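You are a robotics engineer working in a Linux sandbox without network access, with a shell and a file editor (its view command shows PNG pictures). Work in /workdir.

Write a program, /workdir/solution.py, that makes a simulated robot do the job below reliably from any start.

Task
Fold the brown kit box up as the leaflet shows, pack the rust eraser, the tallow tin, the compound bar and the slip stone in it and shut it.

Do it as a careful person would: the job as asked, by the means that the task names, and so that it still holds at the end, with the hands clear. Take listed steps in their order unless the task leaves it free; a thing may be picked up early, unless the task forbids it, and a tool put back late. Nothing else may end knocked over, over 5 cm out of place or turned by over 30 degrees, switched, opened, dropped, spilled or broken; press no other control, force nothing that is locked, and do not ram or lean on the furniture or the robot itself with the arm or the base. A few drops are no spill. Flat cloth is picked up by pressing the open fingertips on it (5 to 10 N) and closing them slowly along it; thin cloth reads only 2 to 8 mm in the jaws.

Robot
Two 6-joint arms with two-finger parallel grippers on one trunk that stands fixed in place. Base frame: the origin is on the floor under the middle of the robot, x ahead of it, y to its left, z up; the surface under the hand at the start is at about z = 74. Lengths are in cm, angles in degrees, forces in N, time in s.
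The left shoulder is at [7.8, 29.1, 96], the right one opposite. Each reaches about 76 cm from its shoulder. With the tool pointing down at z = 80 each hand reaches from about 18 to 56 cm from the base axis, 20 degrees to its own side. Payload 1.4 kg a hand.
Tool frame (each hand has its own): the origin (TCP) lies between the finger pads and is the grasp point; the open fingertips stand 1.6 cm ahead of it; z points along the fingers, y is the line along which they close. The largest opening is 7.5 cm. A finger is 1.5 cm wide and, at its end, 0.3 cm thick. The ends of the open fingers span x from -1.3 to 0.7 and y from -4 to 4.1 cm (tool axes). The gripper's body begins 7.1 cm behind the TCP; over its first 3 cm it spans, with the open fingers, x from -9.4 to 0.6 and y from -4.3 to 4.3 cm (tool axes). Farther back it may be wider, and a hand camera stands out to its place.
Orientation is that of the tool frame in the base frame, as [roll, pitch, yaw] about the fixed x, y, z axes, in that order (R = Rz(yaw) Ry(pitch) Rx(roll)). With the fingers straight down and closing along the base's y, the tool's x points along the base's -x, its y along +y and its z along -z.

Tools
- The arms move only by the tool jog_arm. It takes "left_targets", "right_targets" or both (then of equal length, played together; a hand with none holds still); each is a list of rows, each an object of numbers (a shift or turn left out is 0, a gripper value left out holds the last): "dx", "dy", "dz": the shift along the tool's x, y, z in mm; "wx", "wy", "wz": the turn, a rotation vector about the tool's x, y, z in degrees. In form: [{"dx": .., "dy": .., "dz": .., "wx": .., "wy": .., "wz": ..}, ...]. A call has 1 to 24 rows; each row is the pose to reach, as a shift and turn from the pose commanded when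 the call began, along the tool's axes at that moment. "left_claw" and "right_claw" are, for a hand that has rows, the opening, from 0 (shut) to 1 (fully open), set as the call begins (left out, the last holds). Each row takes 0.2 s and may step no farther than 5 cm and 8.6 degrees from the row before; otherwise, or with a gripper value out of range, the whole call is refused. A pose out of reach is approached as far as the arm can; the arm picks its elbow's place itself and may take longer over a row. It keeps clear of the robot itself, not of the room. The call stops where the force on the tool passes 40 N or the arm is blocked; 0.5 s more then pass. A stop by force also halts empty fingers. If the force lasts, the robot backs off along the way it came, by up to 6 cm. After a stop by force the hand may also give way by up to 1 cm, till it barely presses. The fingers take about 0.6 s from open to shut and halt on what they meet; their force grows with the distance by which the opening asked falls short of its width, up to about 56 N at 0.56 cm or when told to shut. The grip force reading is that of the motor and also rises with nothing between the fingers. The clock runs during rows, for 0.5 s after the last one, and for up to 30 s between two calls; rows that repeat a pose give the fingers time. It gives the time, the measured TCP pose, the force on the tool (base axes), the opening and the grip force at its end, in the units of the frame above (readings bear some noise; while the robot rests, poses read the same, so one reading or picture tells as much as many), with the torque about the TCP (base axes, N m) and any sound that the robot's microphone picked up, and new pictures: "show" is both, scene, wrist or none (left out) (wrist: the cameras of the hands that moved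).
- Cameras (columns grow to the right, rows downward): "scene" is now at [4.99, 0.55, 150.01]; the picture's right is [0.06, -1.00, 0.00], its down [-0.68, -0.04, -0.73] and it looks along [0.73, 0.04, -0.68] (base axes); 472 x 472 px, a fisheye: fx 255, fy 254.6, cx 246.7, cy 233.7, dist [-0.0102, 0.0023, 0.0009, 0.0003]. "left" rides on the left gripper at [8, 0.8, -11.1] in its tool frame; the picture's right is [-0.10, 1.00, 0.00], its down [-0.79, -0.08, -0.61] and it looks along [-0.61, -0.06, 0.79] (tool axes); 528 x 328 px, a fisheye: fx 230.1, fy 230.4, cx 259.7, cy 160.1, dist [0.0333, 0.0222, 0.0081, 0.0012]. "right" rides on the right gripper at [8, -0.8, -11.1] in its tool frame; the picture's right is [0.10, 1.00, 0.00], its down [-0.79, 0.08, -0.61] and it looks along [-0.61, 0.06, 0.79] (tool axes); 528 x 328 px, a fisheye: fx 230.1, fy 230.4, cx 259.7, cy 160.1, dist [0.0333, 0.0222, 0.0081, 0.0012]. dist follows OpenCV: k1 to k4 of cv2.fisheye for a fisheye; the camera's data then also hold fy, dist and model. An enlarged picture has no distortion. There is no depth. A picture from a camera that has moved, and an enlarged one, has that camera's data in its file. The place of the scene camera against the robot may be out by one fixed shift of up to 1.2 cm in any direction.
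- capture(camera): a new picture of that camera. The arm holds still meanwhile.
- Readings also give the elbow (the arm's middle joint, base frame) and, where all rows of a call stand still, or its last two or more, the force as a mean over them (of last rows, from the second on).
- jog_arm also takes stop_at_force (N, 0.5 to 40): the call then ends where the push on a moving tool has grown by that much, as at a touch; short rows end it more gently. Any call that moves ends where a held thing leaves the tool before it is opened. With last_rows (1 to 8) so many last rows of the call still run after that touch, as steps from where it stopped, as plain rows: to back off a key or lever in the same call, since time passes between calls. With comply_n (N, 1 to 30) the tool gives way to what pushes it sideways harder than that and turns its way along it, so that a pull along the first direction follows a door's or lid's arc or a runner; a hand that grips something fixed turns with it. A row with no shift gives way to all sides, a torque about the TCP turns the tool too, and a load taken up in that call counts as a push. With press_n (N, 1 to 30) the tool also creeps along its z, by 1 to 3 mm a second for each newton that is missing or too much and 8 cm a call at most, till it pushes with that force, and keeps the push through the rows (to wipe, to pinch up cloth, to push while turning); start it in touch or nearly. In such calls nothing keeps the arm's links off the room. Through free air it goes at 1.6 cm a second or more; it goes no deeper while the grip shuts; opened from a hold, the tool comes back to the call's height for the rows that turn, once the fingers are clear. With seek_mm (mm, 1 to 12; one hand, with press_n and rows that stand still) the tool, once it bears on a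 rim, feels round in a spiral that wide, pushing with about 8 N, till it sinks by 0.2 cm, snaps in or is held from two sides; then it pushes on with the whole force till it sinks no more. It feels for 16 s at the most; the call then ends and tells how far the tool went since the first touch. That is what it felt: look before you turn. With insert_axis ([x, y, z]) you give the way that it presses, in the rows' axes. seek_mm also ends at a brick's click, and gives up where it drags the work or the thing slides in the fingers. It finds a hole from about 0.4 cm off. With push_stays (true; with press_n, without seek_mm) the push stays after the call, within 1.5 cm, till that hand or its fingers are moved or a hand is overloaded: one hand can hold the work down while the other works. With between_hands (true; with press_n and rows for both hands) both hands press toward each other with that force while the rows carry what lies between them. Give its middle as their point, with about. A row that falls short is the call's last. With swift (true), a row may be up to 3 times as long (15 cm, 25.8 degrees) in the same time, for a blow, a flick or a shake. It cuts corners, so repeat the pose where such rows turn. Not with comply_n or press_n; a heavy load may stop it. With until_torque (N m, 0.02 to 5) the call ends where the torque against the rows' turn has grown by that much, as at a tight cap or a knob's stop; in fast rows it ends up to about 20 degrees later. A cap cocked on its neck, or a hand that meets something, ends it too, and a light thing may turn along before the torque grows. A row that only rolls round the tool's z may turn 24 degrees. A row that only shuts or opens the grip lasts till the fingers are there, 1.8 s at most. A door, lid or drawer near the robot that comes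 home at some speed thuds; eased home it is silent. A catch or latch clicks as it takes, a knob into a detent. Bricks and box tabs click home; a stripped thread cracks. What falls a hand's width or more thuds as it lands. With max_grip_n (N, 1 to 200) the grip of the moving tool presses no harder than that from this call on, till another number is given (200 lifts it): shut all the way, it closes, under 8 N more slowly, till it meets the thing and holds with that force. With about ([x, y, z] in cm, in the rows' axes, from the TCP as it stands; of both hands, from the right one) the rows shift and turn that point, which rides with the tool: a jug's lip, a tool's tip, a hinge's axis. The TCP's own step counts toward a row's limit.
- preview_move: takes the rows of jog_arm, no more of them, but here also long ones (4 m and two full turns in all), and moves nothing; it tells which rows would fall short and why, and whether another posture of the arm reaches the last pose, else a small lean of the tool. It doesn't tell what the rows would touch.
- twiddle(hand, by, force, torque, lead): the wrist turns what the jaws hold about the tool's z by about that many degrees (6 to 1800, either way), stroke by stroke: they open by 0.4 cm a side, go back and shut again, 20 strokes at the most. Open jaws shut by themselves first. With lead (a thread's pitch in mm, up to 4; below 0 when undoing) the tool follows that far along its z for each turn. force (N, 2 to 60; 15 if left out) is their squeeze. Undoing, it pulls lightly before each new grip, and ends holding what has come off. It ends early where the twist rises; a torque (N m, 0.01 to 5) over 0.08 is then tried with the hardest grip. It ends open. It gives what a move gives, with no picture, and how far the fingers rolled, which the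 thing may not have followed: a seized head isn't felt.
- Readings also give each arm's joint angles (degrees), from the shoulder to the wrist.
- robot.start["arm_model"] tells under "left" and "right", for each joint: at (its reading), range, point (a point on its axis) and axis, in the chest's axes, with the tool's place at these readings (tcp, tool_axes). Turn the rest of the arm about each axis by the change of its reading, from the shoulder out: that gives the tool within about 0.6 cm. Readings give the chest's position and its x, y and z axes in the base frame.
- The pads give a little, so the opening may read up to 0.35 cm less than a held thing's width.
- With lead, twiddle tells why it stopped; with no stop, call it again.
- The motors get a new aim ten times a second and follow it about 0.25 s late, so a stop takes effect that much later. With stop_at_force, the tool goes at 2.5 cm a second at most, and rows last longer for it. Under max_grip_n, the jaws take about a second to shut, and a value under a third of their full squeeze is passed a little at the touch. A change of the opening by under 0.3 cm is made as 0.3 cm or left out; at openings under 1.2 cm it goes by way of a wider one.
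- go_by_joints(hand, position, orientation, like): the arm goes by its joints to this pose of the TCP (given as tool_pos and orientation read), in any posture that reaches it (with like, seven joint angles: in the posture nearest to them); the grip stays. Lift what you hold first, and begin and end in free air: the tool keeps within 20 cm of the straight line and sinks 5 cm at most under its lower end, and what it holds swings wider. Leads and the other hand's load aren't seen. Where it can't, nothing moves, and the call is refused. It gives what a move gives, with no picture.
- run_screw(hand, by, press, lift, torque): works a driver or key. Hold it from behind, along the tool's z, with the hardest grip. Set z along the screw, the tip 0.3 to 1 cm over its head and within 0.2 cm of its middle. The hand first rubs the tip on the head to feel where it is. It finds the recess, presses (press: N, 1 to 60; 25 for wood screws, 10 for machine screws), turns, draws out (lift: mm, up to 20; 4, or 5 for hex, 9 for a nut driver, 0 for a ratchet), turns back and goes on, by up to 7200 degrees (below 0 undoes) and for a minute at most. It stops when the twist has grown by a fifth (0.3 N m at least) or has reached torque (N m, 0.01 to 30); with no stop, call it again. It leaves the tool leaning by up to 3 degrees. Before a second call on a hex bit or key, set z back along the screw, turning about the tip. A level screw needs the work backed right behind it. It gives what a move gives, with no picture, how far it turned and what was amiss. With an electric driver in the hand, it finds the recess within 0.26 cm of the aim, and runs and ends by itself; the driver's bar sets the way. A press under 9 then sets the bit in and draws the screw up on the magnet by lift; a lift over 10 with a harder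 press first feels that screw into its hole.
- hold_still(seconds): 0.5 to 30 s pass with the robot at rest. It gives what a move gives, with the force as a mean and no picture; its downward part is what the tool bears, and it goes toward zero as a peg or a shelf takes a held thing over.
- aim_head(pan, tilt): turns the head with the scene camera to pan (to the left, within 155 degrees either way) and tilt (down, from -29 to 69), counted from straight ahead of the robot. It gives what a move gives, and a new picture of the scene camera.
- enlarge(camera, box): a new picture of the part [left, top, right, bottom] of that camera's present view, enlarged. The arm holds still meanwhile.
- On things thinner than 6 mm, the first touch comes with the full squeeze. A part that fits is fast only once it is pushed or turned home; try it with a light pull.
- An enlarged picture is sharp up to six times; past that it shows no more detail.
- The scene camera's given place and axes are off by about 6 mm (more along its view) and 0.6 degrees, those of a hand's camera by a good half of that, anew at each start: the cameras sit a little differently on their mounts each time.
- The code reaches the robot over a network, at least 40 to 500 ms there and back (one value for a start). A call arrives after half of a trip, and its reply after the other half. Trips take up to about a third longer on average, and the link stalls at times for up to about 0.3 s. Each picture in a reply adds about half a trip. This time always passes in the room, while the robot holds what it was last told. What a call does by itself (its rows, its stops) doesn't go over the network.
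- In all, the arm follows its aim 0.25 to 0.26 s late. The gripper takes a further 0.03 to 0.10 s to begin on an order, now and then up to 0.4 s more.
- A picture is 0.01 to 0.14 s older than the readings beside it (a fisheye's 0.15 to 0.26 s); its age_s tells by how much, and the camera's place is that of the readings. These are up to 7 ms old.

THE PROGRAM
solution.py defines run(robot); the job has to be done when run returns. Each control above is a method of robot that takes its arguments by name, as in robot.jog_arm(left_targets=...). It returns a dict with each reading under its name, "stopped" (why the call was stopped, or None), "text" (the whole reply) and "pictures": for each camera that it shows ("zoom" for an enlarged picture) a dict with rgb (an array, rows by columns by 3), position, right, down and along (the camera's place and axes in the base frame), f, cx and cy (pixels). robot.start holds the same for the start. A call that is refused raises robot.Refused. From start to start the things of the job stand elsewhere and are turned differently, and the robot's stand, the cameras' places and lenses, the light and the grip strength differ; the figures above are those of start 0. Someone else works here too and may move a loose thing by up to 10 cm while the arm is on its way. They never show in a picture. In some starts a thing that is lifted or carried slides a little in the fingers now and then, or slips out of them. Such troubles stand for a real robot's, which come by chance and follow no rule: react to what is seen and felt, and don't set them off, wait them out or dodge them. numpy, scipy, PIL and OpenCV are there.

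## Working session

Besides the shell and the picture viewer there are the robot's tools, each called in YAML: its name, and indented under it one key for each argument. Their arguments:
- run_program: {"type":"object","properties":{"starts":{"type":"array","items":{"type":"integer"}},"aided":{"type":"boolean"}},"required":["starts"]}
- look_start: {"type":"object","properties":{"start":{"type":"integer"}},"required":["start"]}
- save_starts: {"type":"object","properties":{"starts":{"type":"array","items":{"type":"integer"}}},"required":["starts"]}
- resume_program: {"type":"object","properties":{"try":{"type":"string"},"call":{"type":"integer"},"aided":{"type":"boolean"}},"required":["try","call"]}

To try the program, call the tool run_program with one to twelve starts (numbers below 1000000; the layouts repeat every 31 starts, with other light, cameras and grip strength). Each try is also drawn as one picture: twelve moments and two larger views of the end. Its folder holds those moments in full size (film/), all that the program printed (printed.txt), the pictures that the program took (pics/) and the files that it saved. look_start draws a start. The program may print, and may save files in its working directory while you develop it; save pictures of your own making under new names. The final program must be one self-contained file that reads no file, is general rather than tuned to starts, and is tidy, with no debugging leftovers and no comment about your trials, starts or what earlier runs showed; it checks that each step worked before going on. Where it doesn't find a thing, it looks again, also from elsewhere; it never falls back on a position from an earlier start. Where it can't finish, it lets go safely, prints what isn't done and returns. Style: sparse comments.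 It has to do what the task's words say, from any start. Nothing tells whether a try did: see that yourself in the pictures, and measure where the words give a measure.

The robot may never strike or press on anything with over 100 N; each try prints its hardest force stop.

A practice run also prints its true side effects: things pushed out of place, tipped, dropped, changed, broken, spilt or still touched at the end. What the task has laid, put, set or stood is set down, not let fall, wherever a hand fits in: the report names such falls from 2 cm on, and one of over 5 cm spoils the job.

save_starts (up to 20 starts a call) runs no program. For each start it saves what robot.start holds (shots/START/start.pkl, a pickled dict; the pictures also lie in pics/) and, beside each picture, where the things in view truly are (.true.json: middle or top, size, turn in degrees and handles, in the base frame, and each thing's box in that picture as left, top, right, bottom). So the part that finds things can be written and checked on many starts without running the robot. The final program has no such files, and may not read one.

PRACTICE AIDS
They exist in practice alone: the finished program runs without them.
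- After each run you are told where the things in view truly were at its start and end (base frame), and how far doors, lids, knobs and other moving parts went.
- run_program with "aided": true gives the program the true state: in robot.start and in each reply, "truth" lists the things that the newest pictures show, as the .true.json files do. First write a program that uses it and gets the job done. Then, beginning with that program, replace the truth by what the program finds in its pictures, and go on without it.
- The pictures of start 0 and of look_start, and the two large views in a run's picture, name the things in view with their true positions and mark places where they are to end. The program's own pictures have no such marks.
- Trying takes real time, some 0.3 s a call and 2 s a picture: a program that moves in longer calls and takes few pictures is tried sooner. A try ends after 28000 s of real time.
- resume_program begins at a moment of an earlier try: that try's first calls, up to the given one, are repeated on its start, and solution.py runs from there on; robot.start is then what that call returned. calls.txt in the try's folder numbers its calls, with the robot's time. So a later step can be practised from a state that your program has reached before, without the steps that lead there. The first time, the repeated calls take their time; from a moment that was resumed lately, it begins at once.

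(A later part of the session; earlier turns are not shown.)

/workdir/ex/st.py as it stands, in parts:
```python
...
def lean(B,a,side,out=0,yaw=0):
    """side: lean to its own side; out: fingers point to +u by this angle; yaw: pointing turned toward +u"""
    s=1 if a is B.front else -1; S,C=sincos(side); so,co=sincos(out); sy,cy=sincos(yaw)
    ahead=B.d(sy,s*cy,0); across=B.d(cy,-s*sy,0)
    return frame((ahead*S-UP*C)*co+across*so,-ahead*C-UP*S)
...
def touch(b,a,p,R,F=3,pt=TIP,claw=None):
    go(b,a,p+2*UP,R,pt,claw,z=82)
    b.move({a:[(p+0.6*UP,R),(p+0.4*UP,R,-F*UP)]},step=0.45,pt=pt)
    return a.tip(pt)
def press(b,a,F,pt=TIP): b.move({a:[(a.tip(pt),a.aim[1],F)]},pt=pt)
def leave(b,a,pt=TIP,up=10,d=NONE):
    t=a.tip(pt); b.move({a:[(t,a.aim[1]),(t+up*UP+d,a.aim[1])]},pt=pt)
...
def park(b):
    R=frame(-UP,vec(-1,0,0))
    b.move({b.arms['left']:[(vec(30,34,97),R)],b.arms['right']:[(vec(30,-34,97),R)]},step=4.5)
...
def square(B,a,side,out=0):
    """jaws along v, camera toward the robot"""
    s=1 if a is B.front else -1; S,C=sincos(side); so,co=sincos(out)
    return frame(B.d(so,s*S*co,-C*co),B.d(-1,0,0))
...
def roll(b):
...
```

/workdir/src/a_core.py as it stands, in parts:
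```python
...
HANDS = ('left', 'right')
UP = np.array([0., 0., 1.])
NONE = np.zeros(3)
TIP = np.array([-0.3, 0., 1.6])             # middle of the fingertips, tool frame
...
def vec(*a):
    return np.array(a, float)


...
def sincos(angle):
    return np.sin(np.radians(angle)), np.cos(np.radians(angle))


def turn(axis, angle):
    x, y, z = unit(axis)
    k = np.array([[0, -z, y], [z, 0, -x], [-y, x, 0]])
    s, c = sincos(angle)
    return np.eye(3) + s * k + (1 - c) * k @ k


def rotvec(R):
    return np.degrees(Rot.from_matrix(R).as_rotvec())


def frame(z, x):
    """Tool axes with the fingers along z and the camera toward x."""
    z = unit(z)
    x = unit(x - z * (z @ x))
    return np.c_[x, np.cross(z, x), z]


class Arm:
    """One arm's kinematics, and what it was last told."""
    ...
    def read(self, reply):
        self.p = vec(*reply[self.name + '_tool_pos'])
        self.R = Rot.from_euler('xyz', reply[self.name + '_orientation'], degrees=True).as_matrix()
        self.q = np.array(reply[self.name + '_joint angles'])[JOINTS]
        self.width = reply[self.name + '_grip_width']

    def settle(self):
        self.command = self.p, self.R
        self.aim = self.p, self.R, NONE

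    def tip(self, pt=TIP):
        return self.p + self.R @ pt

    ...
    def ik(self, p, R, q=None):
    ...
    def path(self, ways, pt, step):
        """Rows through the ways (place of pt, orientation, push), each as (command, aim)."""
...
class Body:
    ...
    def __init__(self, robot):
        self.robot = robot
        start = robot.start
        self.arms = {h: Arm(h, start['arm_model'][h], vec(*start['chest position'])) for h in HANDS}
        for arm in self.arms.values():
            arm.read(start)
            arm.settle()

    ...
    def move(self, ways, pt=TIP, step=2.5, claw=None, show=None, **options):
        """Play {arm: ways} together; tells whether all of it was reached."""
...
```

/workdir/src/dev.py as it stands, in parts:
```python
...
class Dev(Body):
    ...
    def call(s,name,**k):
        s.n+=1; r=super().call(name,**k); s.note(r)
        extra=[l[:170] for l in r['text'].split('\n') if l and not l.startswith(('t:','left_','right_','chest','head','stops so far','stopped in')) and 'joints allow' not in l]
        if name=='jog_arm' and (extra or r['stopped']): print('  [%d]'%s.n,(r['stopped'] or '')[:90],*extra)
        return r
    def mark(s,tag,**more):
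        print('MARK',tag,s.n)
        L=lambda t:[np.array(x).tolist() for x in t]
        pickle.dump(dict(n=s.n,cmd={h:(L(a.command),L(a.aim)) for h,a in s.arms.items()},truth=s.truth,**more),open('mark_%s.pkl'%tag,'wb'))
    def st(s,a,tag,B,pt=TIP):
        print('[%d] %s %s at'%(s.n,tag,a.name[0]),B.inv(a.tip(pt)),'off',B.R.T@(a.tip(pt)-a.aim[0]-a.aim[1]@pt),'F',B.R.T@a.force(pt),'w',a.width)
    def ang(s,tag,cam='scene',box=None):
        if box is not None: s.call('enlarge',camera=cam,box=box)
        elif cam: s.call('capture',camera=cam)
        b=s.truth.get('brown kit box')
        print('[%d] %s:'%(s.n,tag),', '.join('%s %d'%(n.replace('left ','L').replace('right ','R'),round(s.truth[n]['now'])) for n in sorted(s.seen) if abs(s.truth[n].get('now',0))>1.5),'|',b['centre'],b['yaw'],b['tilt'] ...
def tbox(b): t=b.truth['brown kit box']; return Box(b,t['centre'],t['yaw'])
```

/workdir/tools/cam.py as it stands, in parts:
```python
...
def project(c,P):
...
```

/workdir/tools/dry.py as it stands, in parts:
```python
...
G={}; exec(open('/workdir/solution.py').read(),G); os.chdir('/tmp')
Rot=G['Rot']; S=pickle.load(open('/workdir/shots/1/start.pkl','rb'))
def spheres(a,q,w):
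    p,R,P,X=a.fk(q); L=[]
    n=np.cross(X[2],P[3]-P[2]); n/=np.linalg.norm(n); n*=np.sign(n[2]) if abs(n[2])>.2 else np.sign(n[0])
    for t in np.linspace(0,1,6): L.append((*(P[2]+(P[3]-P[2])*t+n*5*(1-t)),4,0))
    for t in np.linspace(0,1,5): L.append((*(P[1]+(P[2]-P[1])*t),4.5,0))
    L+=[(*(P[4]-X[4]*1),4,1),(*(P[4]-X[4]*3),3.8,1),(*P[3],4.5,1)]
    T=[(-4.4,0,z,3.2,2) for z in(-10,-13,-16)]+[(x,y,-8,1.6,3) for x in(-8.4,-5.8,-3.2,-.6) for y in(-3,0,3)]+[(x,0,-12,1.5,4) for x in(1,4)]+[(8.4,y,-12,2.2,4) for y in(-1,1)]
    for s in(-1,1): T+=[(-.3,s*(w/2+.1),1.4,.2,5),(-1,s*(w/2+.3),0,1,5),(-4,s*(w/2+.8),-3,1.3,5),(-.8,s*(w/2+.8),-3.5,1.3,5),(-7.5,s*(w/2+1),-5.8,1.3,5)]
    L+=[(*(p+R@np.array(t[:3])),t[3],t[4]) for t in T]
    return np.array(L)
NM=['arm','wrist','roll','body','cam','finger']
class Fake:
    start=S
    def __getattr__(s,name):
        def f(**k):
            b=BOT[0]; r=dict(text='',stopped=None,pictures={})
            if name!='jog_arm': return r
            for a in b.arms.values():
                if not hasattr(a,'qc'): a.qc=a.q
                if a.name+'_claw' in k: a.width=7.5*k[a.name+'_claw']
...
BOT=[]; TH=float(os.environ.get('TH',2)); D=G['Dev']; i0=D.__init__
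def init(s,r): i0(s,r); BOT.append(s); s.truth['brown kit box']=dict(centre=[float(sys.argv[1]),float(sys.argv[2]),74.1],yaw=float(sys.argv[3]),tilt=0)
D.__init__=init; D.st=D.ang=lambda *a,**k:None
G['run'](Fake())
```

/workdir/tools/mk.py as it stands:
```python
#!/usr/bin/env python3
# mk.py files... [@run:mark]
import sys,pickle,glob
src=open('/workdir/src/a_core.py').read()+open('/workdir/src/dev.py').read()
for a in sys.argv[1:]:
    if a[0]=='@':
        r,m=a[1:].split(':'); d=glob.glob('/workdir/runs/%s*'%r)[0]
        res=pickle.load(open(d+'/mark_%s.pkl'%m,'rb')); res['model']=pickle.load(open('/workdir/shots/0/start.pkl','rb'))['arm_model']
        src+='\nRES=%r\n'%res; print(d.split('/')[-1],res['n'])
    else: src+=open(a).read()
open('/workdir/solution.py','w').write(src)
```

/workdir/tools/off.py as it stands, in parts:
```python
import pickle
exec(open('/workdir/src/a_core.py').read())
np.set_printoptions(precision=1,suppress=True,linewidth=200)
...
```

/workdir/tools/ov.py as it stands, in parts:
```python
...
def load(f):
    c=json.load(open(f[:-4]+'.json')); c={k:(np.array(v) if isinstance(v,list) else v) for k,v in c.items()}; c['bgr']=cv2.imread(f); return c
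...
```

```bash
cd /workdir; python3 - <<'E'
s=open('src/dev.py').read()
s=s.replace("        if name=='jog_arm' and","        if 'click' in r['text'] or 'sound' in r['text']: print('  SOUND',[l for l in r['text'].split('\\n') if 'click' in l or 'sound' in l],[k for k in r if 'sound' in k or 'hear' in k])\n        if name=='jog_arm' and")
open('src/dev.py','w').write(s)
s=open('tools/dry.py').read()
s=s.replace("def init(s,r): i0(s,r); BOT.append(s);","def init(s,r):\n    i0(s,r)\n    for a in s.arms.values(): a.p,a.R=a.aim[:2]; a.q=a.ik(a.p,a.R)[0]\n    BOT.append(s);")
open('tools/dry.py','w').write(s)
E
cat > ex/e13.py <<'E'
def run(robot):
    b=Dev(robot); B=tbox(b); f,k=B.front,B.back
    park(b)
    R=square(B,f,0)
    touch(b,f,B(0,-8.2,5.8),R,3,claw=0)
    for F in (10,18,26,33):
        press(b,f,-F*UP); b.st(f,'p',B); b.ang('top',box=[230,280,330,380])
    leave(b,f); park(b); b.ang('left'); b.mark('seat')
E
tools/mk.py ex/st.py ex/e13.py @031:front; python3 tools/dry.py 39 -8 -2
```

```text
031_start1 160
MARK seat 169
```

resume_program:
  try: "031_start1"
  call: 160
  aided: true

```text
start 1: the program ran to its end; ended at 446 s after 14 calls; force stops 0; side effects: none; picture: runs/033_start1/film.png
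truly, at the start (base frame, cm): brown kit box middle [43.0, -5.8, 74.1], turned 5.0 degrees; rust eraser middle [28.8, 29.8, 75.0], turned -16.0 degrees; brown kit box inside top [43.0, -5.7, 74.3], turned 5.0 degrees; tallow tin middle [32.6, -39.8, 75.0], turned 162.0 degrees; compound bar middle [45.7, 39.8, 75.0], turned -84.0 degrees; slip stone middle [56.1, -33.9, 74.9], turned 162.0 degrees; brown kit box left front ear middle [31.7, -18.2, 74.1], turned to -0.0 degrees (shut 90.0, open 0.0); brown kit box left side middle [30.7, -7.0, 74.1], turned to 0.0 degrees (shut 90.0, open 0.0); brown kit box left back ear middle [29.6, 4.2, 74.1], turned to 0.0 degrees (shut 90.0, open 0.0); brown kit box left lid wing middle [29.6, 15.7, 74.1], turned to 0.0 degrees (shut 90.0, open 0.0); brown kit box front wall middle [44.1, -17.2, 74.1], turned to -0.0 degrees (shut 90.0, open 0.0); brown kit box wall top middle [44.4, -20.3, 74.1], turned to -0.0 degrees (shut 90.0, open 0.0); brown kit box inner wall middle [44.7, -23.3, 74.1], turned to -0.0 degrees (shut 90.0, open 0.0); brown kit box back wall middle [41.9, 5.5, 74.1], turned to -0.0 degrees (shut 90.0, open 0.0); brown kit box lid middle [40.9, 16.4, 74.1], turned to 0.0 degrees (shut 90.0, open 0.0); brown kit box lid flap middle [39.9, 26.8, 74.1], turned to 0.0 degrees (shut 90.0, open 0.0)
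truly, at the end (base frame, cm): brown kit box middle [39.0, -8.6, 74.2], turned -3.0 degrees; rust eraser middle [28.2, 30.0, 75.0], turned -20.0 degrees; brown kit box inside top [39.0, -8.4, 74.3], turned -3.0 degrees; tallow tin middle [32.6, -39.8, 75.0], turned 162.0 degrees; compound bar middle [45.7, 39.8, 75.0], turned -84.0 degrees; slip stone middle [56.1, -33.9, 74.9], turned 162.0 degrees; brown kit box wall top middle [38.6, -16.9, 79.8], turned to 71.8 degrees (shut 90.0, open 0.0); brown kit box left front ear middle [31.8, -16.6, 77.0], turned to 89.6 degrees (shut 90.0, open 0.0); brown kit box lid flap middle [40.5, 24.2, 74.2], turned to 0.0 degrees (shut 90.0, open 0.0); brown kit box front wall middle [38.6, -17.2, 76.9], turned to 89.8 degrees (shut 90.0, open 0.0); brown kit box inner wall middle [38.6, -16.5, 77.2], turned to 107.1 degrees (shut 90.0, open 0.0); brown kit box left lid wing middle [28.7, 14.6, 74.2], turned to 1.1 degrees (shut 90.0, open 0.0); brown kit box right front ear middle [45.4, -17.2, 77.0], turned to 89.6 degrees (shut 90.0, open 0.0); brown kit box lid middle [40.0, 13.7, 74.1], turned to 0.1 degrees (shut 90.0, open 0.0); brown kit box left side middle [29.3, -8.1, 76.9], turned to 88.4 degrees (shut 90.0, open 0.0); brown kit box right side middle [48.7, -9.0, 76.9], turned to 88.4 degrees (shut 90.0, open 0.0)
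truly, parts that move: brown kit box left front ear turns from 90 (shut) to 0 (open) degrees: -0 at the start, -0 to 89.6 on the way, 89.6 at the end; brown kit box left side turns from 90 (shut) to 0 (open) degrees: 0 at the start, 0 to 88.4 on the way, 88.4 at the end; brown kit box left back ear turns from 90 (shut) to 0 (open) degrees: 0 at the start, 0 to 71.6 on the way, 71.6 at the end; brown kit box left lid wing turns from 90 (shut) to 0 (open) degrees: 0 at the start, 0 to 1.1 on the way, 1.1 at the end; brown kit box front wall turns from 90 (shut) to 0 (open) degrees: -0 at the start, -0 to 89.8 on the way, 89.8 at the end; brown kit box wall top turns from 90 (shut) to 0 (open) degrees: -0 at the start, -0 to 71.8 on the way, 71.8 at the end; brown kit box inner wall turns from 90 (shut) to 0 (open) degrees: -0 at the start, -0 to 107.9 on the way, 107.1 at the end; brown kit box back wall turns from 90 (shut) to 0 (open) degrees: -0 at the start, -0.6 to -0 on the way, -0.1 at the end
[164] p r at [-0.4 -8.3  5.7] off [ 0.   0.  -0.3] F [ 0.7  0.1 -7.1] w 0.0
[165] top: front wall 90, inner wall 108, Lback ear 72, Lfront ear 90, Lside 88, Rback ear 98, Rfront ear 90, Rside 88, wall top 71 | [39.0, -8.6, 74.2] -3.0 0
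[166] p r at [-0.4 -8.4  5.5] off [-0.  -0.  -0.1] F [  0.3   0.1 -16.6] w 0.0
[167] top: front wall 90, inner wall 108, Lback ear 72, Lfront ear 90, Lside 88, Rback ear 98, Rfront ear 90, Rside 88, wall top 71 | [39.0, -8.6, 74.2] -3.0 0
[168] p r at [-0.7 -8.4  5.3] off [-0.2 -0.1 -0.2] F [  0.1  -0.1 -24.8] w 0.0
[169] top: front wall 90, inner wall 108, Lback ear 72, Lfront ear 90, Lside 88, Rback ear 98, Rfront ear 90, Rside 88, wall top 71 | [39.0, -8.6, 74.2] -3.0 0
[170] p r at [-0.7 -8.5  5.2] off [-0.  -0.1 -0.1] F [  0.1  -0.  -31.9] w 0.0
[171] top: front wall 90, inner wall 107, Lback ear 72, Lfront ear 90, Lside 88, Rback ear 98, Rfront ear 90, Rside 88, wall top 72 | [39.0, -8.6, 74.2] -3.0 0
[174] left: front wall 90, inner wall 107, Lfront ear 90, Lside 88, Rfront ear 90, Rside 88, wall top 72 | [39.0, -8.6, 74.2] -3.0 0
MARK seat 174
```

```bash
cd /workdir; cat > ex/e13.py <<'E'
def run(robot):
    b=Dev(robot); B=tbox(b); f,k=B.front,B.back
    R=square(B,f,0)
    for g in (8,14,22,40):
        b.move({f:[(B(0,-8.3,3),R,-4*UP)]*4},claw=0,max_grip_n=g,step=1,show='wrist'); b.ang('pinched %d'%g,None); b.st(f,'pinch',B)
    b.move({f:[(f.tip(),R)]*2+[(f.tip()+9*UP,R)]},claw=0.5,max_grip_n=200); leave(b,k); b.ang('rolled'); park(b); b.ang('p'); b.mark('front')
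E
tools/mk.py ex/st.py ex/e13.py @031:pinch
```

```text
031_start1 154
```

resume_program:
  try: "031_start1"
  call: 154
  aided: true

```text
start 1: the program ran to its end; ended at 428 s after 9 calls; force stops 0; side effects: none; picture: runs/034_start1/film.png
truly, at the start (base frame, cm): brown kit box middle [43.0, -5.8, 74.1], turned 5.0 degrees; rust eraser middle [28.8, 29.8, 75.0], turned -16.0 degrees; brown kit box inside top [43.0, -5.7, 74.3], turned 5.0 degrees; tallow tin middle [32.6, -39.8, 75.0], turned 162.0 degrees; compound bar middle [45.7, 39.8, 75.0], turned -84.0 degrees; slip stone middle [56.1, -33.9, 74.9], turned 162.0 degrees; brown kit box left front ear middle [31.7, -18.2, 74.1], turned to -0.0 degrees (shut 90.0, open 0.0); brown kit box left side middle [30.7, -7.0, 74.1], turned to 0.0 degrees (shut 90.0, open 0.0); brown kit box left back ear middle [29.6, 4.2, 74.1], turned to 0.0 degrees (shut 90.0, open 0.0); brown kit box left lid wing middle [29.6, 15.7, 74.1], turned to 0.0 degrees (shut 90.0, open 0.0); brown kit box front wall middle [44.1, -17.2, 74.1], turned to -0.0 degrees (shut 90.0, open 0.0); brown kit box wall top middle [44.4, -20.3, 74.1], turned to -0.0 degrees (shut 90.0, open 0.0); brown kit box inner wall middle [44.7, -23.3, 74.1], turned to -0.0 degrees (shut 90.0, open 0.0); brown kit box back wall middle [41.9, 5.5, 74.1], turned to -0.0 degrees (shut 90.0, open 0.0); brown kit box lid middle [40.9, 16.4, 74.1], turned to 0.0 degrees (shut 90.0, open 0.0); brown kit box lid flap middle [39.9, 26.8, 74.1], turned to 0.0 degrees (shut 90.0, open 0.0)
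truly, at the end (base frame, cm): brown kit box middle [39.0, -8.6, 74.1], turned -3.0 degrees; rust eraser middle [28.2, 30.0, 75.0], turned -20.0 degrees; brown kit box inside top [39.0, -8.4, 74.3], turned -3.0 degrees; tallow tin middle [32.6, -39.8, 75.0], turned 162.0 degrees; compound bar middle [45.7, 39.8, 75.0], turned -84.0 degrees; slip stone middle [56.1, -33.9, 74.9], turned 162.0 degrees; brown kit box wall top middle [38.5, -20.7, 78.8], turned to 41.5 degrees (shut 90.0, open 0.0); brown kit box inner wall middle [38.6, -18.2, 80.2], turned to 62.5 degrees (shut 90.0, open 0.0); brown kit box left front ear middle [31.5, -16.7, 77.3], turned to 88.3 degrees (shut 90.0, open 0.0); brown kit box front wall middle [38.5, -19.0, 76.3], turned to 50.7 degrees (shut 90.0, open 0.0); brown kit box lid flap middle [40.5, 24.2, 74.2], turned to 0.0 degrees (shut 90.0, open 0.0); brown kit box left lid wing middle [28.7, 14.6, 74.2], turned to 1.1 degrees (shut 90.0, open 0.0); brown kit box right front ear middle [45.4, -17.3, 77.0], turned to 88.9 degrees (shut 90.0, open 0.0); brown kit box lid middle [40.0, 13.7, 74.2], turned to -0.1 degrees (shut 90.0, open 0.0); brown kit box left side middle [29.0, -8.1, 76.9], turned to 82.7 degrees (shut 90.0, open 0.0); brown kit box right side middle [48.8, -9.0, 76.9], turned to 87.7 degrees (shut 90.0, open 0.0)
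truly, parts that move: brown kit box left front ear turns from 90 (shut) to 0 (open) degrees: -0 at the start, -0 to 103.6 on the way, 88.3 at the end; brown kit box left side turns from 90 (shut) to 0 (open) degrees: 0 at the start, 0 to 89.3 on the way, 82.7 at the end; brown kit box left back ear turns from 90 (shut) to 0 (open) degrees: 0 at the start, 0 to 71.6 on the way, 71.6 at the end; brown kit box left lid wing turns from 90 (shut) to 0 (open) degrees: 0 at the start, 0 to 1.1 on the way, 1.1 at the end; brown kit box front wall turns from 90 (shut) to 0 (open) degrees: -0 at the start, -0 to 91.2 on the way, 50.7 at the end; brown kit box wall top turns from 90 (shut) to 0 (open) degrees: -0 at the start, -0 to 75.1 on the way, 41.5 at the end; brown kit box inner wall turns from 90 (shut) to 0 (open) degrees: -0 at the start, -0 to 111.7 on the way, 62.5 at the end; brown kit box back wall turns from 90 (shut) to 0 (open) degrees: -0 at the start, -0 to 0.1 on the way, 0.1 at the end
[155] pinched 8: front wall 89, inner wall 96, Lback ear 72, Lfront ear 90, Lside 89, Rback ear 98, Rfront ear 90, Rside 89, wall top 75 | [39.0, -8.6, 74.1] -3.0 0
[155] pinch r at [-0.1 -8.   3. ] off [-0.1  0.3  0. ] F [ 0.5 -0.2 -3.6] w 1.37
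[156] pinched 14: front wall 90, inner wall 98, Lback ear 72, Lfront ear 90, Lside 88, Rback ear 98, Rfront ear 90, Rside 88, wall top 74 | [39.0, -8.6, 74.1] -3.0 0
[156] pinch r at [-0.1 -7.9  3. ] off [-0.1  0.4  0. ] F [ 0.6 -0.2 -3.5] w 1.3
[157] pinched 22: front wall 90, inner wall 105, Lback ear 72, Lfront ear 91, Lside 88, Rback ear 98, Rfront ear 90, Rside 88, wall top 69 | [39.0, -8.6, 74.1] -3.0 0
[157] pinch r at [-0.1 -7.9  3. ] off [-0.1  0.4  0. ] F [ 0.5 -0.2 -3.7] w 1.12
[158] pinched 40: front wall 90, inner wall 112, Lback ear 72, Lfront ear 90, Lside 88, Rback ear 98, Rfront ear 90, Rside 88, wall top 68 | [39.0, -8.6, 74.1] -3.0 0
[158] pinch r at [-0.1 -8.1  3. ] off [-0.1  0.2  0. ] F [ 0.3  0.1 -4. ] w 0.86
[161] rolled: front wall 51, inner wall 62, Lback ear 72, Lfront ear 88, Lside 83, Rback ear 98, Rfront ear 89, Rside 88, wall top 42 | [39.0, -8.6, 74.1] -3.0 0
[163] p: front wall 51, inner wall 62, Lfront ear 88, Lside 83, Rfront ear 89, Rside 88, wall top 42 | [39.0, -8.6, 74.1] -3.0 0
MARK front 163
```

```bash
cd /workdir; cat > ex/e13.py <<'E'
def run(robot):
    b=Dev(robot); B=tbox(b); f,k=B.front,B.back
    R=square(B,f,0)
    for g,F in ((16,15),(22,22),(22,30),(30,32)):
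        b.move({f:[(B(0,-8.1,2.7),R,-F*UP)]*4},claw=0,max_grip_n=g,step=1,show='wrist'); b.ang('pinched %d %d'%(g,F),None); b.st(f,'pinch',B); print(list(b.reply))if g==16 else 0
    b.move({f:[(f.tip(),R)]*2+[(f.tip()+9*UP,R)]},claw=0.5,max_grip_n=200); leave(b,k); b.ang('rolled'); park(b); b.mark('front')
    B=tbox(b); R=lean(B,f,0)
    touch(b,f,B(0,-8.1,5.8),R,3,claw=0)
    for F in (18,33):
        press(b,f,-F*UP); b.st(f,'p',B); b.ang('top',box=[230,280,330,380])
    leave(b,f); park(b); b.ang('left'); b.mark('seat')
E
tools/mk.py ex/st.py ex/e13.py @031:pinch
```

```text
031_start1 154
```

resume_program:
  try: "031_start1"
  call: 154
  aided: true

```text
start 1: the program ran to its end; ended at 445 s after 17 calls; force stops 1, the hardest at 40 N; side effects: none; picture: runs/035_start1/film.png
truly, at the start (base frame, cm): brown kit box middle [43.0, -5.8, 74.1], turned 5.0 degrees; rust eraser middle [28.8, 29.8, 75.0], turned -16.0 degrees; brown kit box inside top [43.0, -5.7, 74.3], turned 5.0 degrees; tallow tin middle [32.6, -39.8, 75.0], turned 162.0 degrees; compound bar middle [45.7, 39.8, 75.0], turned -84.0 degrees; slip stone middle [56.1, -33.9, 74.9], turned 162.0 degrees; brown kit box left front ear middle [31.7, -18.2, 74.1], turned to -0.0 degrees (shut 90.0, open 0.0); brown kit box left side middle [30.7, -7.0, 74.1], turned to 0.0 degrees (shut 90.0, open 0.0); brown kit box left back ear middle [29.6, 4.2, 74.1], turned to 0.0 degrees (shut 90.0, open 0.0); brown kit box left lid wing middle [29.6, 15.7, 74.1], turned to 0.0 degrees (shut 90.0, open 0.0); brown kit box front wall middle [44.1, -17.2, 74.1], turned to -0.0 degrees (shut 90.0, open 0.0); brown kit box wall top middle [44.4, -20.3, 74.1], turned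 to -0.0 degrees (shut 90.0, open 0.0); brown kit box inner wall middle [44.7, -23.3, 74.1], turned to -0.0 degrees (shut 90.0, open 0.0); brown kit box back wall middle [41.9, 5.5, 74.1], turned to -0.0 degrees (shut 90.0, open 0.0); brown kit box lid middle [40.9, 16.4, 74.1], turned to 0.0 degrees (shut 90.0, open 0.0); brown kit box lid flap middle [39.9, 26.8, 74.1], turned to 0.0 degrees (shut 90.0, open 0.0)
truly, at the end (base frame, cm): brown kit box middle [38.0, -12.3, 74.2], turned -4.0 degrees; rust eraser middle [28.2, 30.0, 75.0], turned -20.0 degrees; brown kit box inside top [38.0, -12.1, 74.3], turned -4.0 degrees; tallow tin middle [32.6, -39.8, 75.0], turned 162.0 degrees; compound bar middle [45.7, 39.8, 75.0], turned -84.0 degrees; slip stone middle [56.1, -33.9, 74.9], turned 162.0 degrees; brown kit box wall top middle [37.4, -20.6, 79.7], turned to 85.4 degrees (shut 90.0, open 0.0); brown kit box left front ear middle [30.6, -20.2, 77.0], turned to 89.6 degrees (shut 90.0, open 0.0); brown kit box front wall middle [37.4, -21.0, 76.9], turned to 89.5 degrees (shut 90.0, open 0.0); brown kit box inner wall middle [37.4, -20.3, 77.0], turned to 93.8 degrees (shut 90.0, open 0.0); brown kit box right front ear middle [44.1, -21.1, 76.9], turned to 89.6 degrees (shut 90.0, open 0.0); brown kit box lid flap middle [40.2, 20.4, 74.2], turned to 0.0 degrees (shut 90.0, open 0.0); brown kit box left side middle [28.3, -11.6, 76.9], turned to 89.0 degrees (shut 90.0, open 0.0); brown kit box left lid wing middle [28.2, 11.1, 74.2], turned to 1.1 degrees (shut 90.0, open 0.0); brown kit box right side middle [47.6, -13.0, 76.9], turned to 89.0 degrees (shut 90.0, open 0.0); brown kit box lid middle [39.5, 10.0, 74.1], turned to 0.0 degrees (shut 90.0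, open 0.0)
truly, parts that move: brown kit box left front ear turns from 90 (shut) to 0 (open) degrees: -0 at the start, -0 to 91.1 on the way, 89.6 at the end; brown kit box left side turns from 90 (shut) to 0 (open) degrees: 0 at the start, 0 to 89.2 on the way, 89 at the end; brown kit box left back ear turns from 90 (shut) to 0 (open) degrees: 0 at the start, 0 to 71.8 on the way, 71.8 at the end; brown kit box left lid wing turns from 90 (shut) to 0 (open) degrees: 0 at the start, 0 to 1.1 on the way, 1.1 at the end; brown kit box front wall turns from 90 (shut) to 0 (open) degrees: -0 at the start, -0 to 90.5 on the way, 89.5 at the end; brown kit box wall top turns from 90 (shut) to 0 (open) degrees: -0 at the start, -0 to 85.4 on the way, 85.4 at the end; brown kit box inner wall turns from 90 (shut) to 0 (open) degrees: -0 at the start, -0 to 106.5 on the way, 93.8 at the end; brown kit box back wall turns from 90 (shut) to 0 (open) degrees: -0 at the start, -0.1 to 0.1 on the way, -0 at the end
[155] pinched 16 15: front wall 90, inner wall 100, Lback ear 72, Lfront ear 90, Lside 88, Rback ear 98, Rfront ear 90, Rside 88, wall top 72 | [39.0, -8.6, 74.1] -3.0 0
[155] pinch r at [-0.  -7.9  2.9] off [-0.   0.2  0.2] F [  0.3   0.  -15.5] w 1.26
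['stopped', 'text', 't', 'left_tool_pos', 'left_orientation', 'left_wrist_force', 'left_mean force', 'left_moment', 'left_grip_width', 'left_finger_force', 'left_joint angles', 'left_elbow', 'right_tool_pos', 'right_orientation', 'right_wrist_force', 'right_mean force', 'right_moment', 'right_grip_width', 'right_finger_force', 'right_joint angles', 'right_elbow', "right joints allow a turn about the tool's z of", 'chest position', 'chest axes', 'head pan, tilt', 'truth', 'pictures']
[156] pinched 22 22: front wall 90, inner wall 102, Lback ear 72, Lfront ear 91, Lside 88, Rback ear 98, Rfront ear 90, Rside 88, wall top 70 | [39.0, -8.6, 74.1] -3.0 0
[156] pinch r at [-0.1 -7.9  2.8] off [-0.1  0.2  0.1] F [  0.3  -0.  -22. ] w 1.19
[157] pinched 22 30: front wall 90, inner wall 103, Lback ear 72, Lfront ear 91, Lside 88, Rback ear 98, Rfront ear 90, Rside 88, wall top 70 | [39.0, -8.6, 74.1] -3.0 0
[157] pinch r at [-0.3 -8.   2.5] off [-0.3  0.1 -0.2] F [ -0.   -0.1 -29. ] w 1.19
[158] pinched 30 32: front wall 90, inner wall 106, Lback ear 72, Lfront ear 90, Lside 88, Rback ear 98, Rfront ear 90, Rside 88, wall top 74 | [39.0, -8.6, 74.1] -3.0 0
[158] pinch r at [-0.4 -8.2  1.7] off [-0.4 -0.1 -1. ] F [ -0.3  -0.3 -26.7] w 0.86
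  [159] stopped in row 2 (right hand): the force on the tool passed its limit at 40 N (the reading
[161] rolled: front wall 90, inner wall 106, Lback ear 72, Lfront ear 90, Lside 88, Rback ear 98, Rfront ear 90, Rside 88, wall top 73 | [39.0, -8.7, 74.1] -3.0 0
MARK front 162
  SOUND ['heard: click, click'] ['heard']
  [165]  heard: click, click
[165] p r at [-0.2 -7.8  5.7] off [-0.1  0.2 -0.3] F [ -0.2  -0.2 -16.4] w 0.0
[166] top: front wall 90, inner wall 99, Lback ear 72, Lfront ear 90, Lside 89, Rback ear 97, Rfront ear 90, Rside 89, wall top 81 | [38.0, -12.3, 74.1] -4.0 0
[167] p r at [-0.6 -7.9  5. ] off [-0.4 -0.  -0.7] F [ -0.6   0.2 -29. ] w 0.0
[168] top: front wall 90, inner wall 94, Lback ear 72, Lfront ear 90, Lside 89, Rback ear 97, Rfront ear 90, Rside 89, wall top 85 | [38.0, -12.3, 74.1] -4.0 0
[171] left: front wall 90, inner wall 94, Lfront ear 90, Lside 89, Rfront ear 90, Rside 89, wall top 85 | [38.0, -12.3, 74.2] -4.0 0
MARK seat 171
```

```bash
cd /workdir; cat tools/ov.py; cat tools/cam.py; ls runs/00[5-9]*/pics runs/01[0-9]*/pics | grep -c zoom
```

```text
import sys,json,cv2,numpy as np
sys.path.insert(0,'/workdir/tools'); from cam import project
def load(f):
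    c=json.load(open(f[:-4]+'.json')); c={k:(np.array(v) if isinstance(v,list) else v) for k,v in c.items()}; c['bgr']=cv2.imread(f); return c
def ov(f,x,y,yaw,S=2):
    c=load(f); im=cv2.resize(c['bgr'],None,fx=S,fy=S,interpolation=cv2.INTER_CUBIC); a=np.radians(yaw); R=np.array([[np.cos(a),-np.sin(a)],[np.sin(a),np.cos(a)]])
    L=[((u,-14.2),(u,14.2)) for u in(-15.2,-9.64,9.64)]+[((-15.2,v),(9.64,v)) for v in(-8.5,8.5,14.2,-14.2)]+[((-9.2,30.5),(9.2,30.5))]
    for p,q in L:
        P=np.linspace(p,q,60)@R.T+[x,y]; uv=project(c,np.c_[P,np.full(60,74.3)])
        for u in uv: cv2.circle(im,(int((u[0]+.5)*S),int((u[1]+.5)*S)),1,(255,0,0),-1)
    return im
import numpy as np, cv2
def project(c,P):
    W=np.asarray(P,float)-c['position']
    x,y,z=W@c['right'],W@c['down'],W@c['along']
    if c.get('model')=='fisheye':
        r=np.hypot(x,y); t=np.arctan2(r,z); k=c['dist']
        d=t*(1+k[0]*t**2+k[1]*t**4+k[2]*t**6+k[3]*t**8)/np.maximum(r,1e-9)
        return np.stack([c['f']*x*d+c['cx'],c['fy']*y*d+c['cy']],-1)
    z=np.maximum(z,1e-6)
    return np.stack([c['f']*x/z+c['cx'],c.get('fy',c['f'])*y/z+c['cy']],-1)
def top(c,x0=0,x1=100,y0=-75,y1=75,S=3,z=74):
    yy,xx=np.meshgrid(np.arange(y1,y0,-1/S),np.arange(x1,x0,-1/S))
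    uv=project(c,np.stack([xx,yy,np.full_like(xx,z)],-1)).astype('f')
    return cv2.remap(c['rgb'],uv[...,0],uv[...,1],cv2.INTER_LINEAR)
72
```

```bash
cd /workdir; cat > /tmp/r.py <<'E'
import sys; sys.path.insert(0,'/workdir/tools')
from ov import load; from cam import project
import numpy as np,cv2,json
c=load('runs/004_start0/pics/009_zoom.png')
import glob
t=json.load(open(glob.glob('shots/0/pics/*scene*.true.json')[0])); t=t if isinstance(t,list) else t['things']
b=[x for x in t if x['name']=='brown kit box'][0]; print(b)
a=np.radians(b['yaw']); R=np.array([[np.cos(a),-np.sin(a)],[np.sin(a),np.cos(a)]]); S=20
vv,uu=np.meshgrid(np.arange(38,-24,-1/S),np.arange(18,-18,-1/S))
P=np.stack([uu,vv],-1)@R.T+b['centre'][:2]
uv=project(c,np.dstack([P,np.full_like(uu,74.3)])).astype('f')
im=cv2.remap(c['bgr'],uv[...,0],uv[...,1],cv2.INTER_CUBIC)
for v in range(-24,38,2):
    for u in range(-18,18,2): cv2.circle(im,(int((38-v)*S),int((18-u)*S)),1+(u%10==0 and v%10==0)*2,(255,0,0),-1)
cv2.imwrite('/tmp/a.png',im)
E
python3 /tmp/r.py
```

```text
{'name': 'brown kit box', 'centre': [46.4, 2.5, 74.1], 'size': [19.3, 17.3, 0.3], 'yaw': -3.0, 'tilt': 0, 'foot_top_z': [74.0, 74.3], 'box': [221, 288, 280, 343]}
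```

View /tmp/a.png

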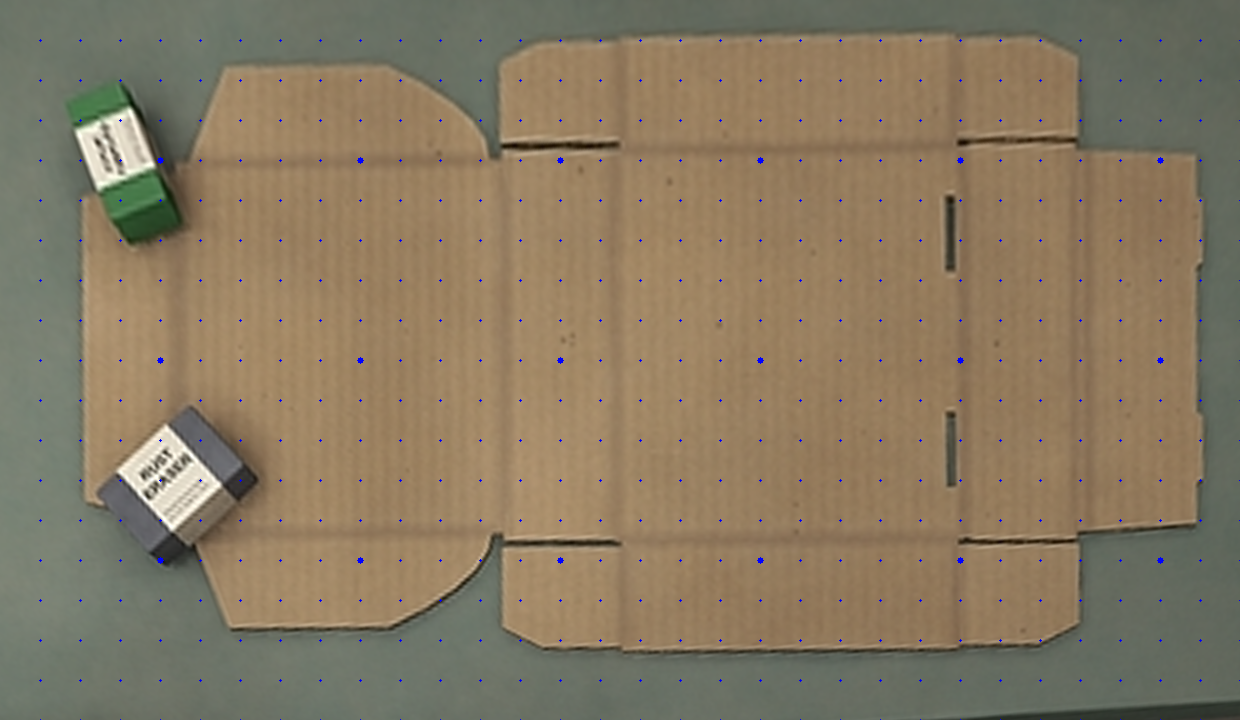

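```bash
cd /workdir; cat > src/b_model.py <<'E'


# The blank, laid flat: u runs across it, v from the front wall to the lid, from the middle of the base.
SIDE, END, WALL = 9.64, 8.66, 5.52          # the base's creases and the walls' height
EAR, WING, LID, FLAP = 8.32, 9.19, 14.17, 30.46
CARD = 0.3


def strip(v0, v1, half0, half1=None):
    return [(-half0, v0), (half0, v0), (half1 or half0, v1), (-(half1 or half0), v1)]


def make_panels():
    """name: (parent, a point on its crease, the way out from the crease, outline)"""
    panels = {
        'base': (None, (0, 0), (0, 1), strip(-END, END, SIDE)),
        'front': ('base', (0, -END), (0, -1), strip(-END, -LID, 9.6)),
        'top': ('front', (0, -LID), (0, -1), strip(-LID, -14.84, 9.4)),
        'inner': ('top', (0, -14.84), (0, -1), strip(-14.84, -20.2, 9.2)),
        'back': ('base', (0, END), (0, 1), strip(END, LID, 9.6)),
        'lid': ('back', (0, LID), (0, 1), strip(LID, FLAP, WING)),
        'flap': ('lid', (0, FLAP), (0, 1), strip(FLAP, 35.05, 8.8, 7.6))}
    wing = [(WING, 14.7), (10.3, 15), (11.5, 16), (12.7, 17.5), (13.85, 19.8), (13.85, 27.7), (WING, 29.5)]
    ear = [(9.9, EAR), (15, EAR), (15, 12.1), (14.1, 14.15), (9.9, 14.15)]
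    for s in (-1, 1):
        side = [(s * SIDE, -EAR), (s * 15.2, -EAR), (s * 15.2, EAR), (s * SIDE, EAR)]
        panels['side', s] = 'base', (s * SIDE, 0), (s, 0), side
        panels['wing', s] = 'lid', (s * WING, 0), (s, 0), [(s * u, v) for u, v in wing]
        for e in (-1, 1):
            panels['ear', s, e] = ('side', s), (0, e * EAR), (0, e), [(s * u, e * v) for u, v in ear]
    return panels


PANELS = make_panels()


def folded(angles):
    """Each panel's (rotation, shift) from the flat blank, with the creases at these angles."""
    poses = {None: (np.eye(3), NONE)}
    for name, (parent, point, out, _) in PANELS.items():
        R, t = poses[parent]
        point = vec(*point, CARD / 2)
        Q = turn((out[1], -out[0], 0), angles.get(name, 0))
        poses[name] = R @ Q, t + R @ (point - Q @ point)
    return poses
E
cat > tools/clear.py <<'E'
# offline clearance helpers
import pickle,numpy as np,cv2
G={}; exec(open('/workdir/src/a_core.py').read()+open('/workdir/src/b_model.py').read(),G); globals().update({k:v for k,v in G.items() if k[0]!='_'})
src=open('/workdir/tools/dry.py').read(); exec(src[src.index('def spheres'):src.index('class Fake')])
S=pickle.load(open('/workdir/shots/1/start.pkl','rb'))
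def arms():
    o={h:Arm(h,S['arm_model'][h],vec(*S['chest position'])) for h in HANDS}
    for a in o.values(): a.read(S); a.settle()
    return o
CL={}
for n,(_,_,_,o) in PANELS.items():
    o=np.array(o,'f'); g=np.mgrid[-16:16:0.8,-21:36:0.8].reshape(2,-1).T
    pts=[p for p in g if cv2.pointPolygonTest(o,tuple(map(float,p)),False)>=0]+[a+(b-a)*t for a,b in zip(o,np.roll(o,1,0)) for t in np.linspace(0,1,15)]
    CL[n]=np.c_[np.array(pts),np.full(len(pts),0.15)]
TRAY={'front':90,'top':90,'inner':90,**{('side',s):90 for s in(-1,1)},**{('ear',s,e):90 for s in(-1,1) for e in(-1,1)}}
def cloud(c,yaw,ang,skip=()):
    P=folded(ang); return np.vstack([CL[n]@P[n][0].T+P[n][1] for n in PANELS if n not in skip])@turn(UP,yaw).T+vec(*c,74)
def margins(a,p,R,w,pts=None,other=None,q=None):
    q,e=a.ik(p,R,q); m=np.minimum(q-a.range[:,0],a.range[:,1]-q); m[2]-=15
    T=spheres(a,q,w); o={'lim':(m.min()-10*e)/3}
    U=T[T[:,4]>0]; o['deck']=(np.hypot(np.maximum(U[:,0]-15,0),np.maximum(U[:,2]-89,0))-U[:,3]+np.maximum(abs(U[:,1])-41,0)).min()-1
    V=U[U[:,4]<5]; o['table']=(V[:,2]-V[:,3]-74).min()-1
    if pts is not None: U=U[U[:,3]>0.5]; o['box']=(np.linalg.norm(U[:,None,:3]-pts[None],axis=2).min(1)-U[:,3]).min()+0.3
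    if other is not None: o['arms']=(np.linalg.norm(T[:,None,:3]-other[None,:,:3],axis=2)-T[:,None,3]-other[None,:,3]).min()-2
    return o,q
E
cat > /tmp/s1.py <<'E'
import sys; sys.path.insert(0,'/workdir/tools')
from clear import *
A=arms(); L,Rr=A['left'],A['right']
for c,yaw in (((40,-10),0),((44,-12),0),((42,-10),25),((40,-10),-25)):
  Q=turn(UP,yaw); C=vec(*c,74)
  Rh=frame(Q@vec(0,.57,-.82),Q@vec(0,-.82,-.57)); Rh=frame(Q@vec(0,.57,-.82),Q@vec(-1,0,0)); ph=C+Q@vec(0,1,0.3)-Rh@TIP
  O=spheres(Rr,Rr.ik(ph,Rh)[0],0)
  for su in (-1,1):
    res=[]
    for beta in (0,15,30,45,60,75):
      for cam in (1,-1):
        if cam<0 and beta<44: continue
        for th in (30,50,70,90):
          q=None; top=-1; why=''
          for a in range(0,151,10):
            t=50+(th-50)*min(a/80,1); ang={**TRAY,'back':t,('wing',su):a}
            Rw,tw=folded(ang)['wing',su]; sb,cb=sincos(beta)
            R=Q@Rw@frame(vec(-su*sb,-cb,0),cam*vec(-su*cb,sb,0)); p=C+Q@(Rw@vec(su*(WING+2.2),25,0.15)+tw)-R@TIP
            if q is None:
              q=L.q
              for tt in (.3,.6): q=L.ik(L.p+(p-L.p)*tt,L.R@Rot.from_rotvec(np.radians(rotvec(L.R.T@R))*tt).as_matrix(),q)[0]
            o,q=margins(L,p,R,0.3,cloud(c,yaw,ang,[('wing',su)]) if a>20 else None,O,q); k=min(o,key=o.get)
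            if o[k]<0.5: why=k; break
            top=a
          res.append((top,beta,cam,th,why))
    print(c,yaw,su,sorted(res,reverse=True)[:6])
E
python3 /tmp/s1.py
```

```text
(40, -10) 0 -1 [(-1, 75, 1, 90, 'deck'), (-1, 75, 1, 70, 'deck'), (-1, 75, 1, 50, 'deck'), (-1, 75, 1, 30, 'deck'), (-1, 75, -1, 90, 'lim'), (-1, 75, -1, 70, 'lim')]
(40, -10) 0 1 [(100, 0, 1, 50, 'box'), (100, 0, 1, 30, 'box'), (60, 0, 1, 70, 'lim'), (20, 0, 1, 90, 'lim'), (-1, 75, 1, 90, 'lim'), (-1, 75, 1, 70, 'lim')]
(44, -12) 0 -1 [(-1, 75, 1, 90, 'deck'), (-1, 75, 1, 70, 'deck'), (-1, 75, 1, 50, 'deck'), (-1, 75, 1, 30, 'deck'), (-1, 75, -1, 90, 'lim'), (-1, 75, -1, 70, 'lim')]
(44, -12) 0 1 [(-1, 75, 1, 90, 'lim'), (-1, 75, 1, 70, 'lim'), (-1, 75, 1, 50, 'lim'), (-1, 75, 1, 30, 'lim'), (-1, 75, -1, 90, 'lim'), (-1, 75, -1, 70, 'lim')]
(42, -10) 25 -1 [(-1, 75, 1, 90, 'deck'), (-1, 75, 1, 70, 'deck'), (-1, 75, 1, 50, 'deck'), (-1, 75, 1, 30, 'deck'), (-1, 75, -1, 90, 'lim'), (-1, 75, -1, 70, 'lim')]
(42, -10) 25 1 [(140, 30, 1, 50, 'box'), (140, 30, 1, 30, 'box'), (130, 15, 1, 50, 'box'), (130, 15, 1, 30, 'box'), (100, 0, 1, 70, 'box'), (100, 0, 1, 50, 'box')]
(40, -10) -25 -1 [(110, 45, -1, 50, 'lim'), (110, 45, -1, 30, 'lim'), (90, 45, -1, 70, 'lim'), (70, 45, -1, 90, 'lim'), (-1, 75, 1, 90, 'lim'), (-1, 75, 1, 70, 'lim')]
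(40, -10) -25 1 [(-1, 75, 1, 90, 'lim'), (-1, 75, 1, 70, 'lim'), (-1, 75, 1, 50, 'lim'), (-1, 75, 1, 30, 'lim'), (-1, 75, -1, 90, 'lim'), (-1, 75, -1, 70, 'lim')]
```

```bash
cd /workdir; cat > /tmp/s1.py <<'E'
import sys; sys.path.insert(0,'/workdir/tools')
from clear import *
A=arms(); L,Rr=A['left'],A['right']
for c,yaw in (((32,-4),-90),((28,-4),-90),((34,-6),-60),((36,-8),-45),((32,0),-110)):
  Q=turn(UP,yaw); C=vec(*c,74)
  Rh=frame(vec(0,.64,-.77),vec(-1,0,0)); ph=C+Q@vec(4,0,0.3)-Rh@TIP
  O=spheres(Rr,Rr.ik(ph,Rh)[0],0)
  for su in (-1,):
    res=[]
    for beta in (0,15,30,45,60,75):
      for cam in (1,-1):
        if cam<0 and beta<44: continue
        for th0,th in ((50,50),(50,70),(50,90),(90,90),(70,70),(90,60)):
          q=None; top=-1; why=''
          for a in range(0,151,10):
            t=th0+(th-th0)*min(a/80,1); ang={**TRAY,'back':t,('wing',su):a}
            Rw,tw=folded(ang)['wing',su]; sb,cb=sincos(beta)
            R=Q@Rw@frame(vec(-su*sb,-cb,0),cam*vec(-su*cb,sb,0)); p=C+Q@(Rw@vec(su*(WING+2.2),25,0.15)+tw)-R@TIP
            if q is None:
              q=L.q
              for tt in (.3,.6): q=L.ik(L.p+(p-L.p)*tt,L.R@Rot.from_rotvec(np.radians(rotvec(L.R.T@R))*tt).as_matrix(),q)[0]
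            o,q=margins(L,p,R,0.3,cloud(c,yaw,ang,[('wing',su)]) if a>20 else None,O,q); k=min(o,key=o.get)
            if o[k]<0.5: why=k+(str(np.round(q)) if k=='lim' and 0 else ''); break
            top=a
          res.append((top,beta,cam,th0,th,why))
    print(c,yaw,su,sorted(res,reverse=True)[:6])
E
python3 /tmp/s1.py
```

```text
(32, -4) -90 -1 [(130, 75, -1, 70, 70, 'lim'), (130, 60, -1, 90, 90, 'lim'), (120, 75, -1, 90, 90, 'lim'), (120, 75, -1, 90, 60, 'lim'), (120, 60, -1, 90, 60, 'lim'), (120, 60, -1, 70, 70, 'lim')]
(28, -4) -90 -1 [(130, 60, -1, 70, 70, 'lim'), (120, 75, -1, 90, 60, 'lim'), (120, 75, -1, 70, 70, 'lim'), (120, 75, -1, 50, 90, 'lim'), (120, 75, -1, 50, 70, 'lim'), (120, 75, -1, 50, 50, 'lim')]
(34, -6) -60 -1 [(110, 75, -1, 50, 50, 'lim'), (110, 60, -1, 90, 60, 'lim'), (110, 60, -1, 70, 70, 'lim'), (110, 60, -1, 50, 70, 'lim'), (110, 60, -1, 50, 50, 'lim'), (110, 45, -1, 90, 90, 'lim')]
(36, -8) -45 -1 [(100, 75, -1, 50, 50, 'lim'), (100, 60, -1, 90, 60, 'lim'), (100, 60, -1, 70, 70, 'lim'), (100, 60, -1, 50, 70, 'lim'), (100, 60, -1, 50, 50, 'lim'), (100, 45, -1, 90, 60, 'lim')]
(32, 0) -110 -1 [(140, 60, -1, 90, 90, 'box'), (130, 60, -1, 90, 60, 'lim'), (110, 45, -1, 90, 90, 'box'), (100, 45, -1, 90, 60, 'lim'), (20, 60, 1, 90, 90, 'lim'), (20, 60, 1, 90, 60, 'lim')]
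```

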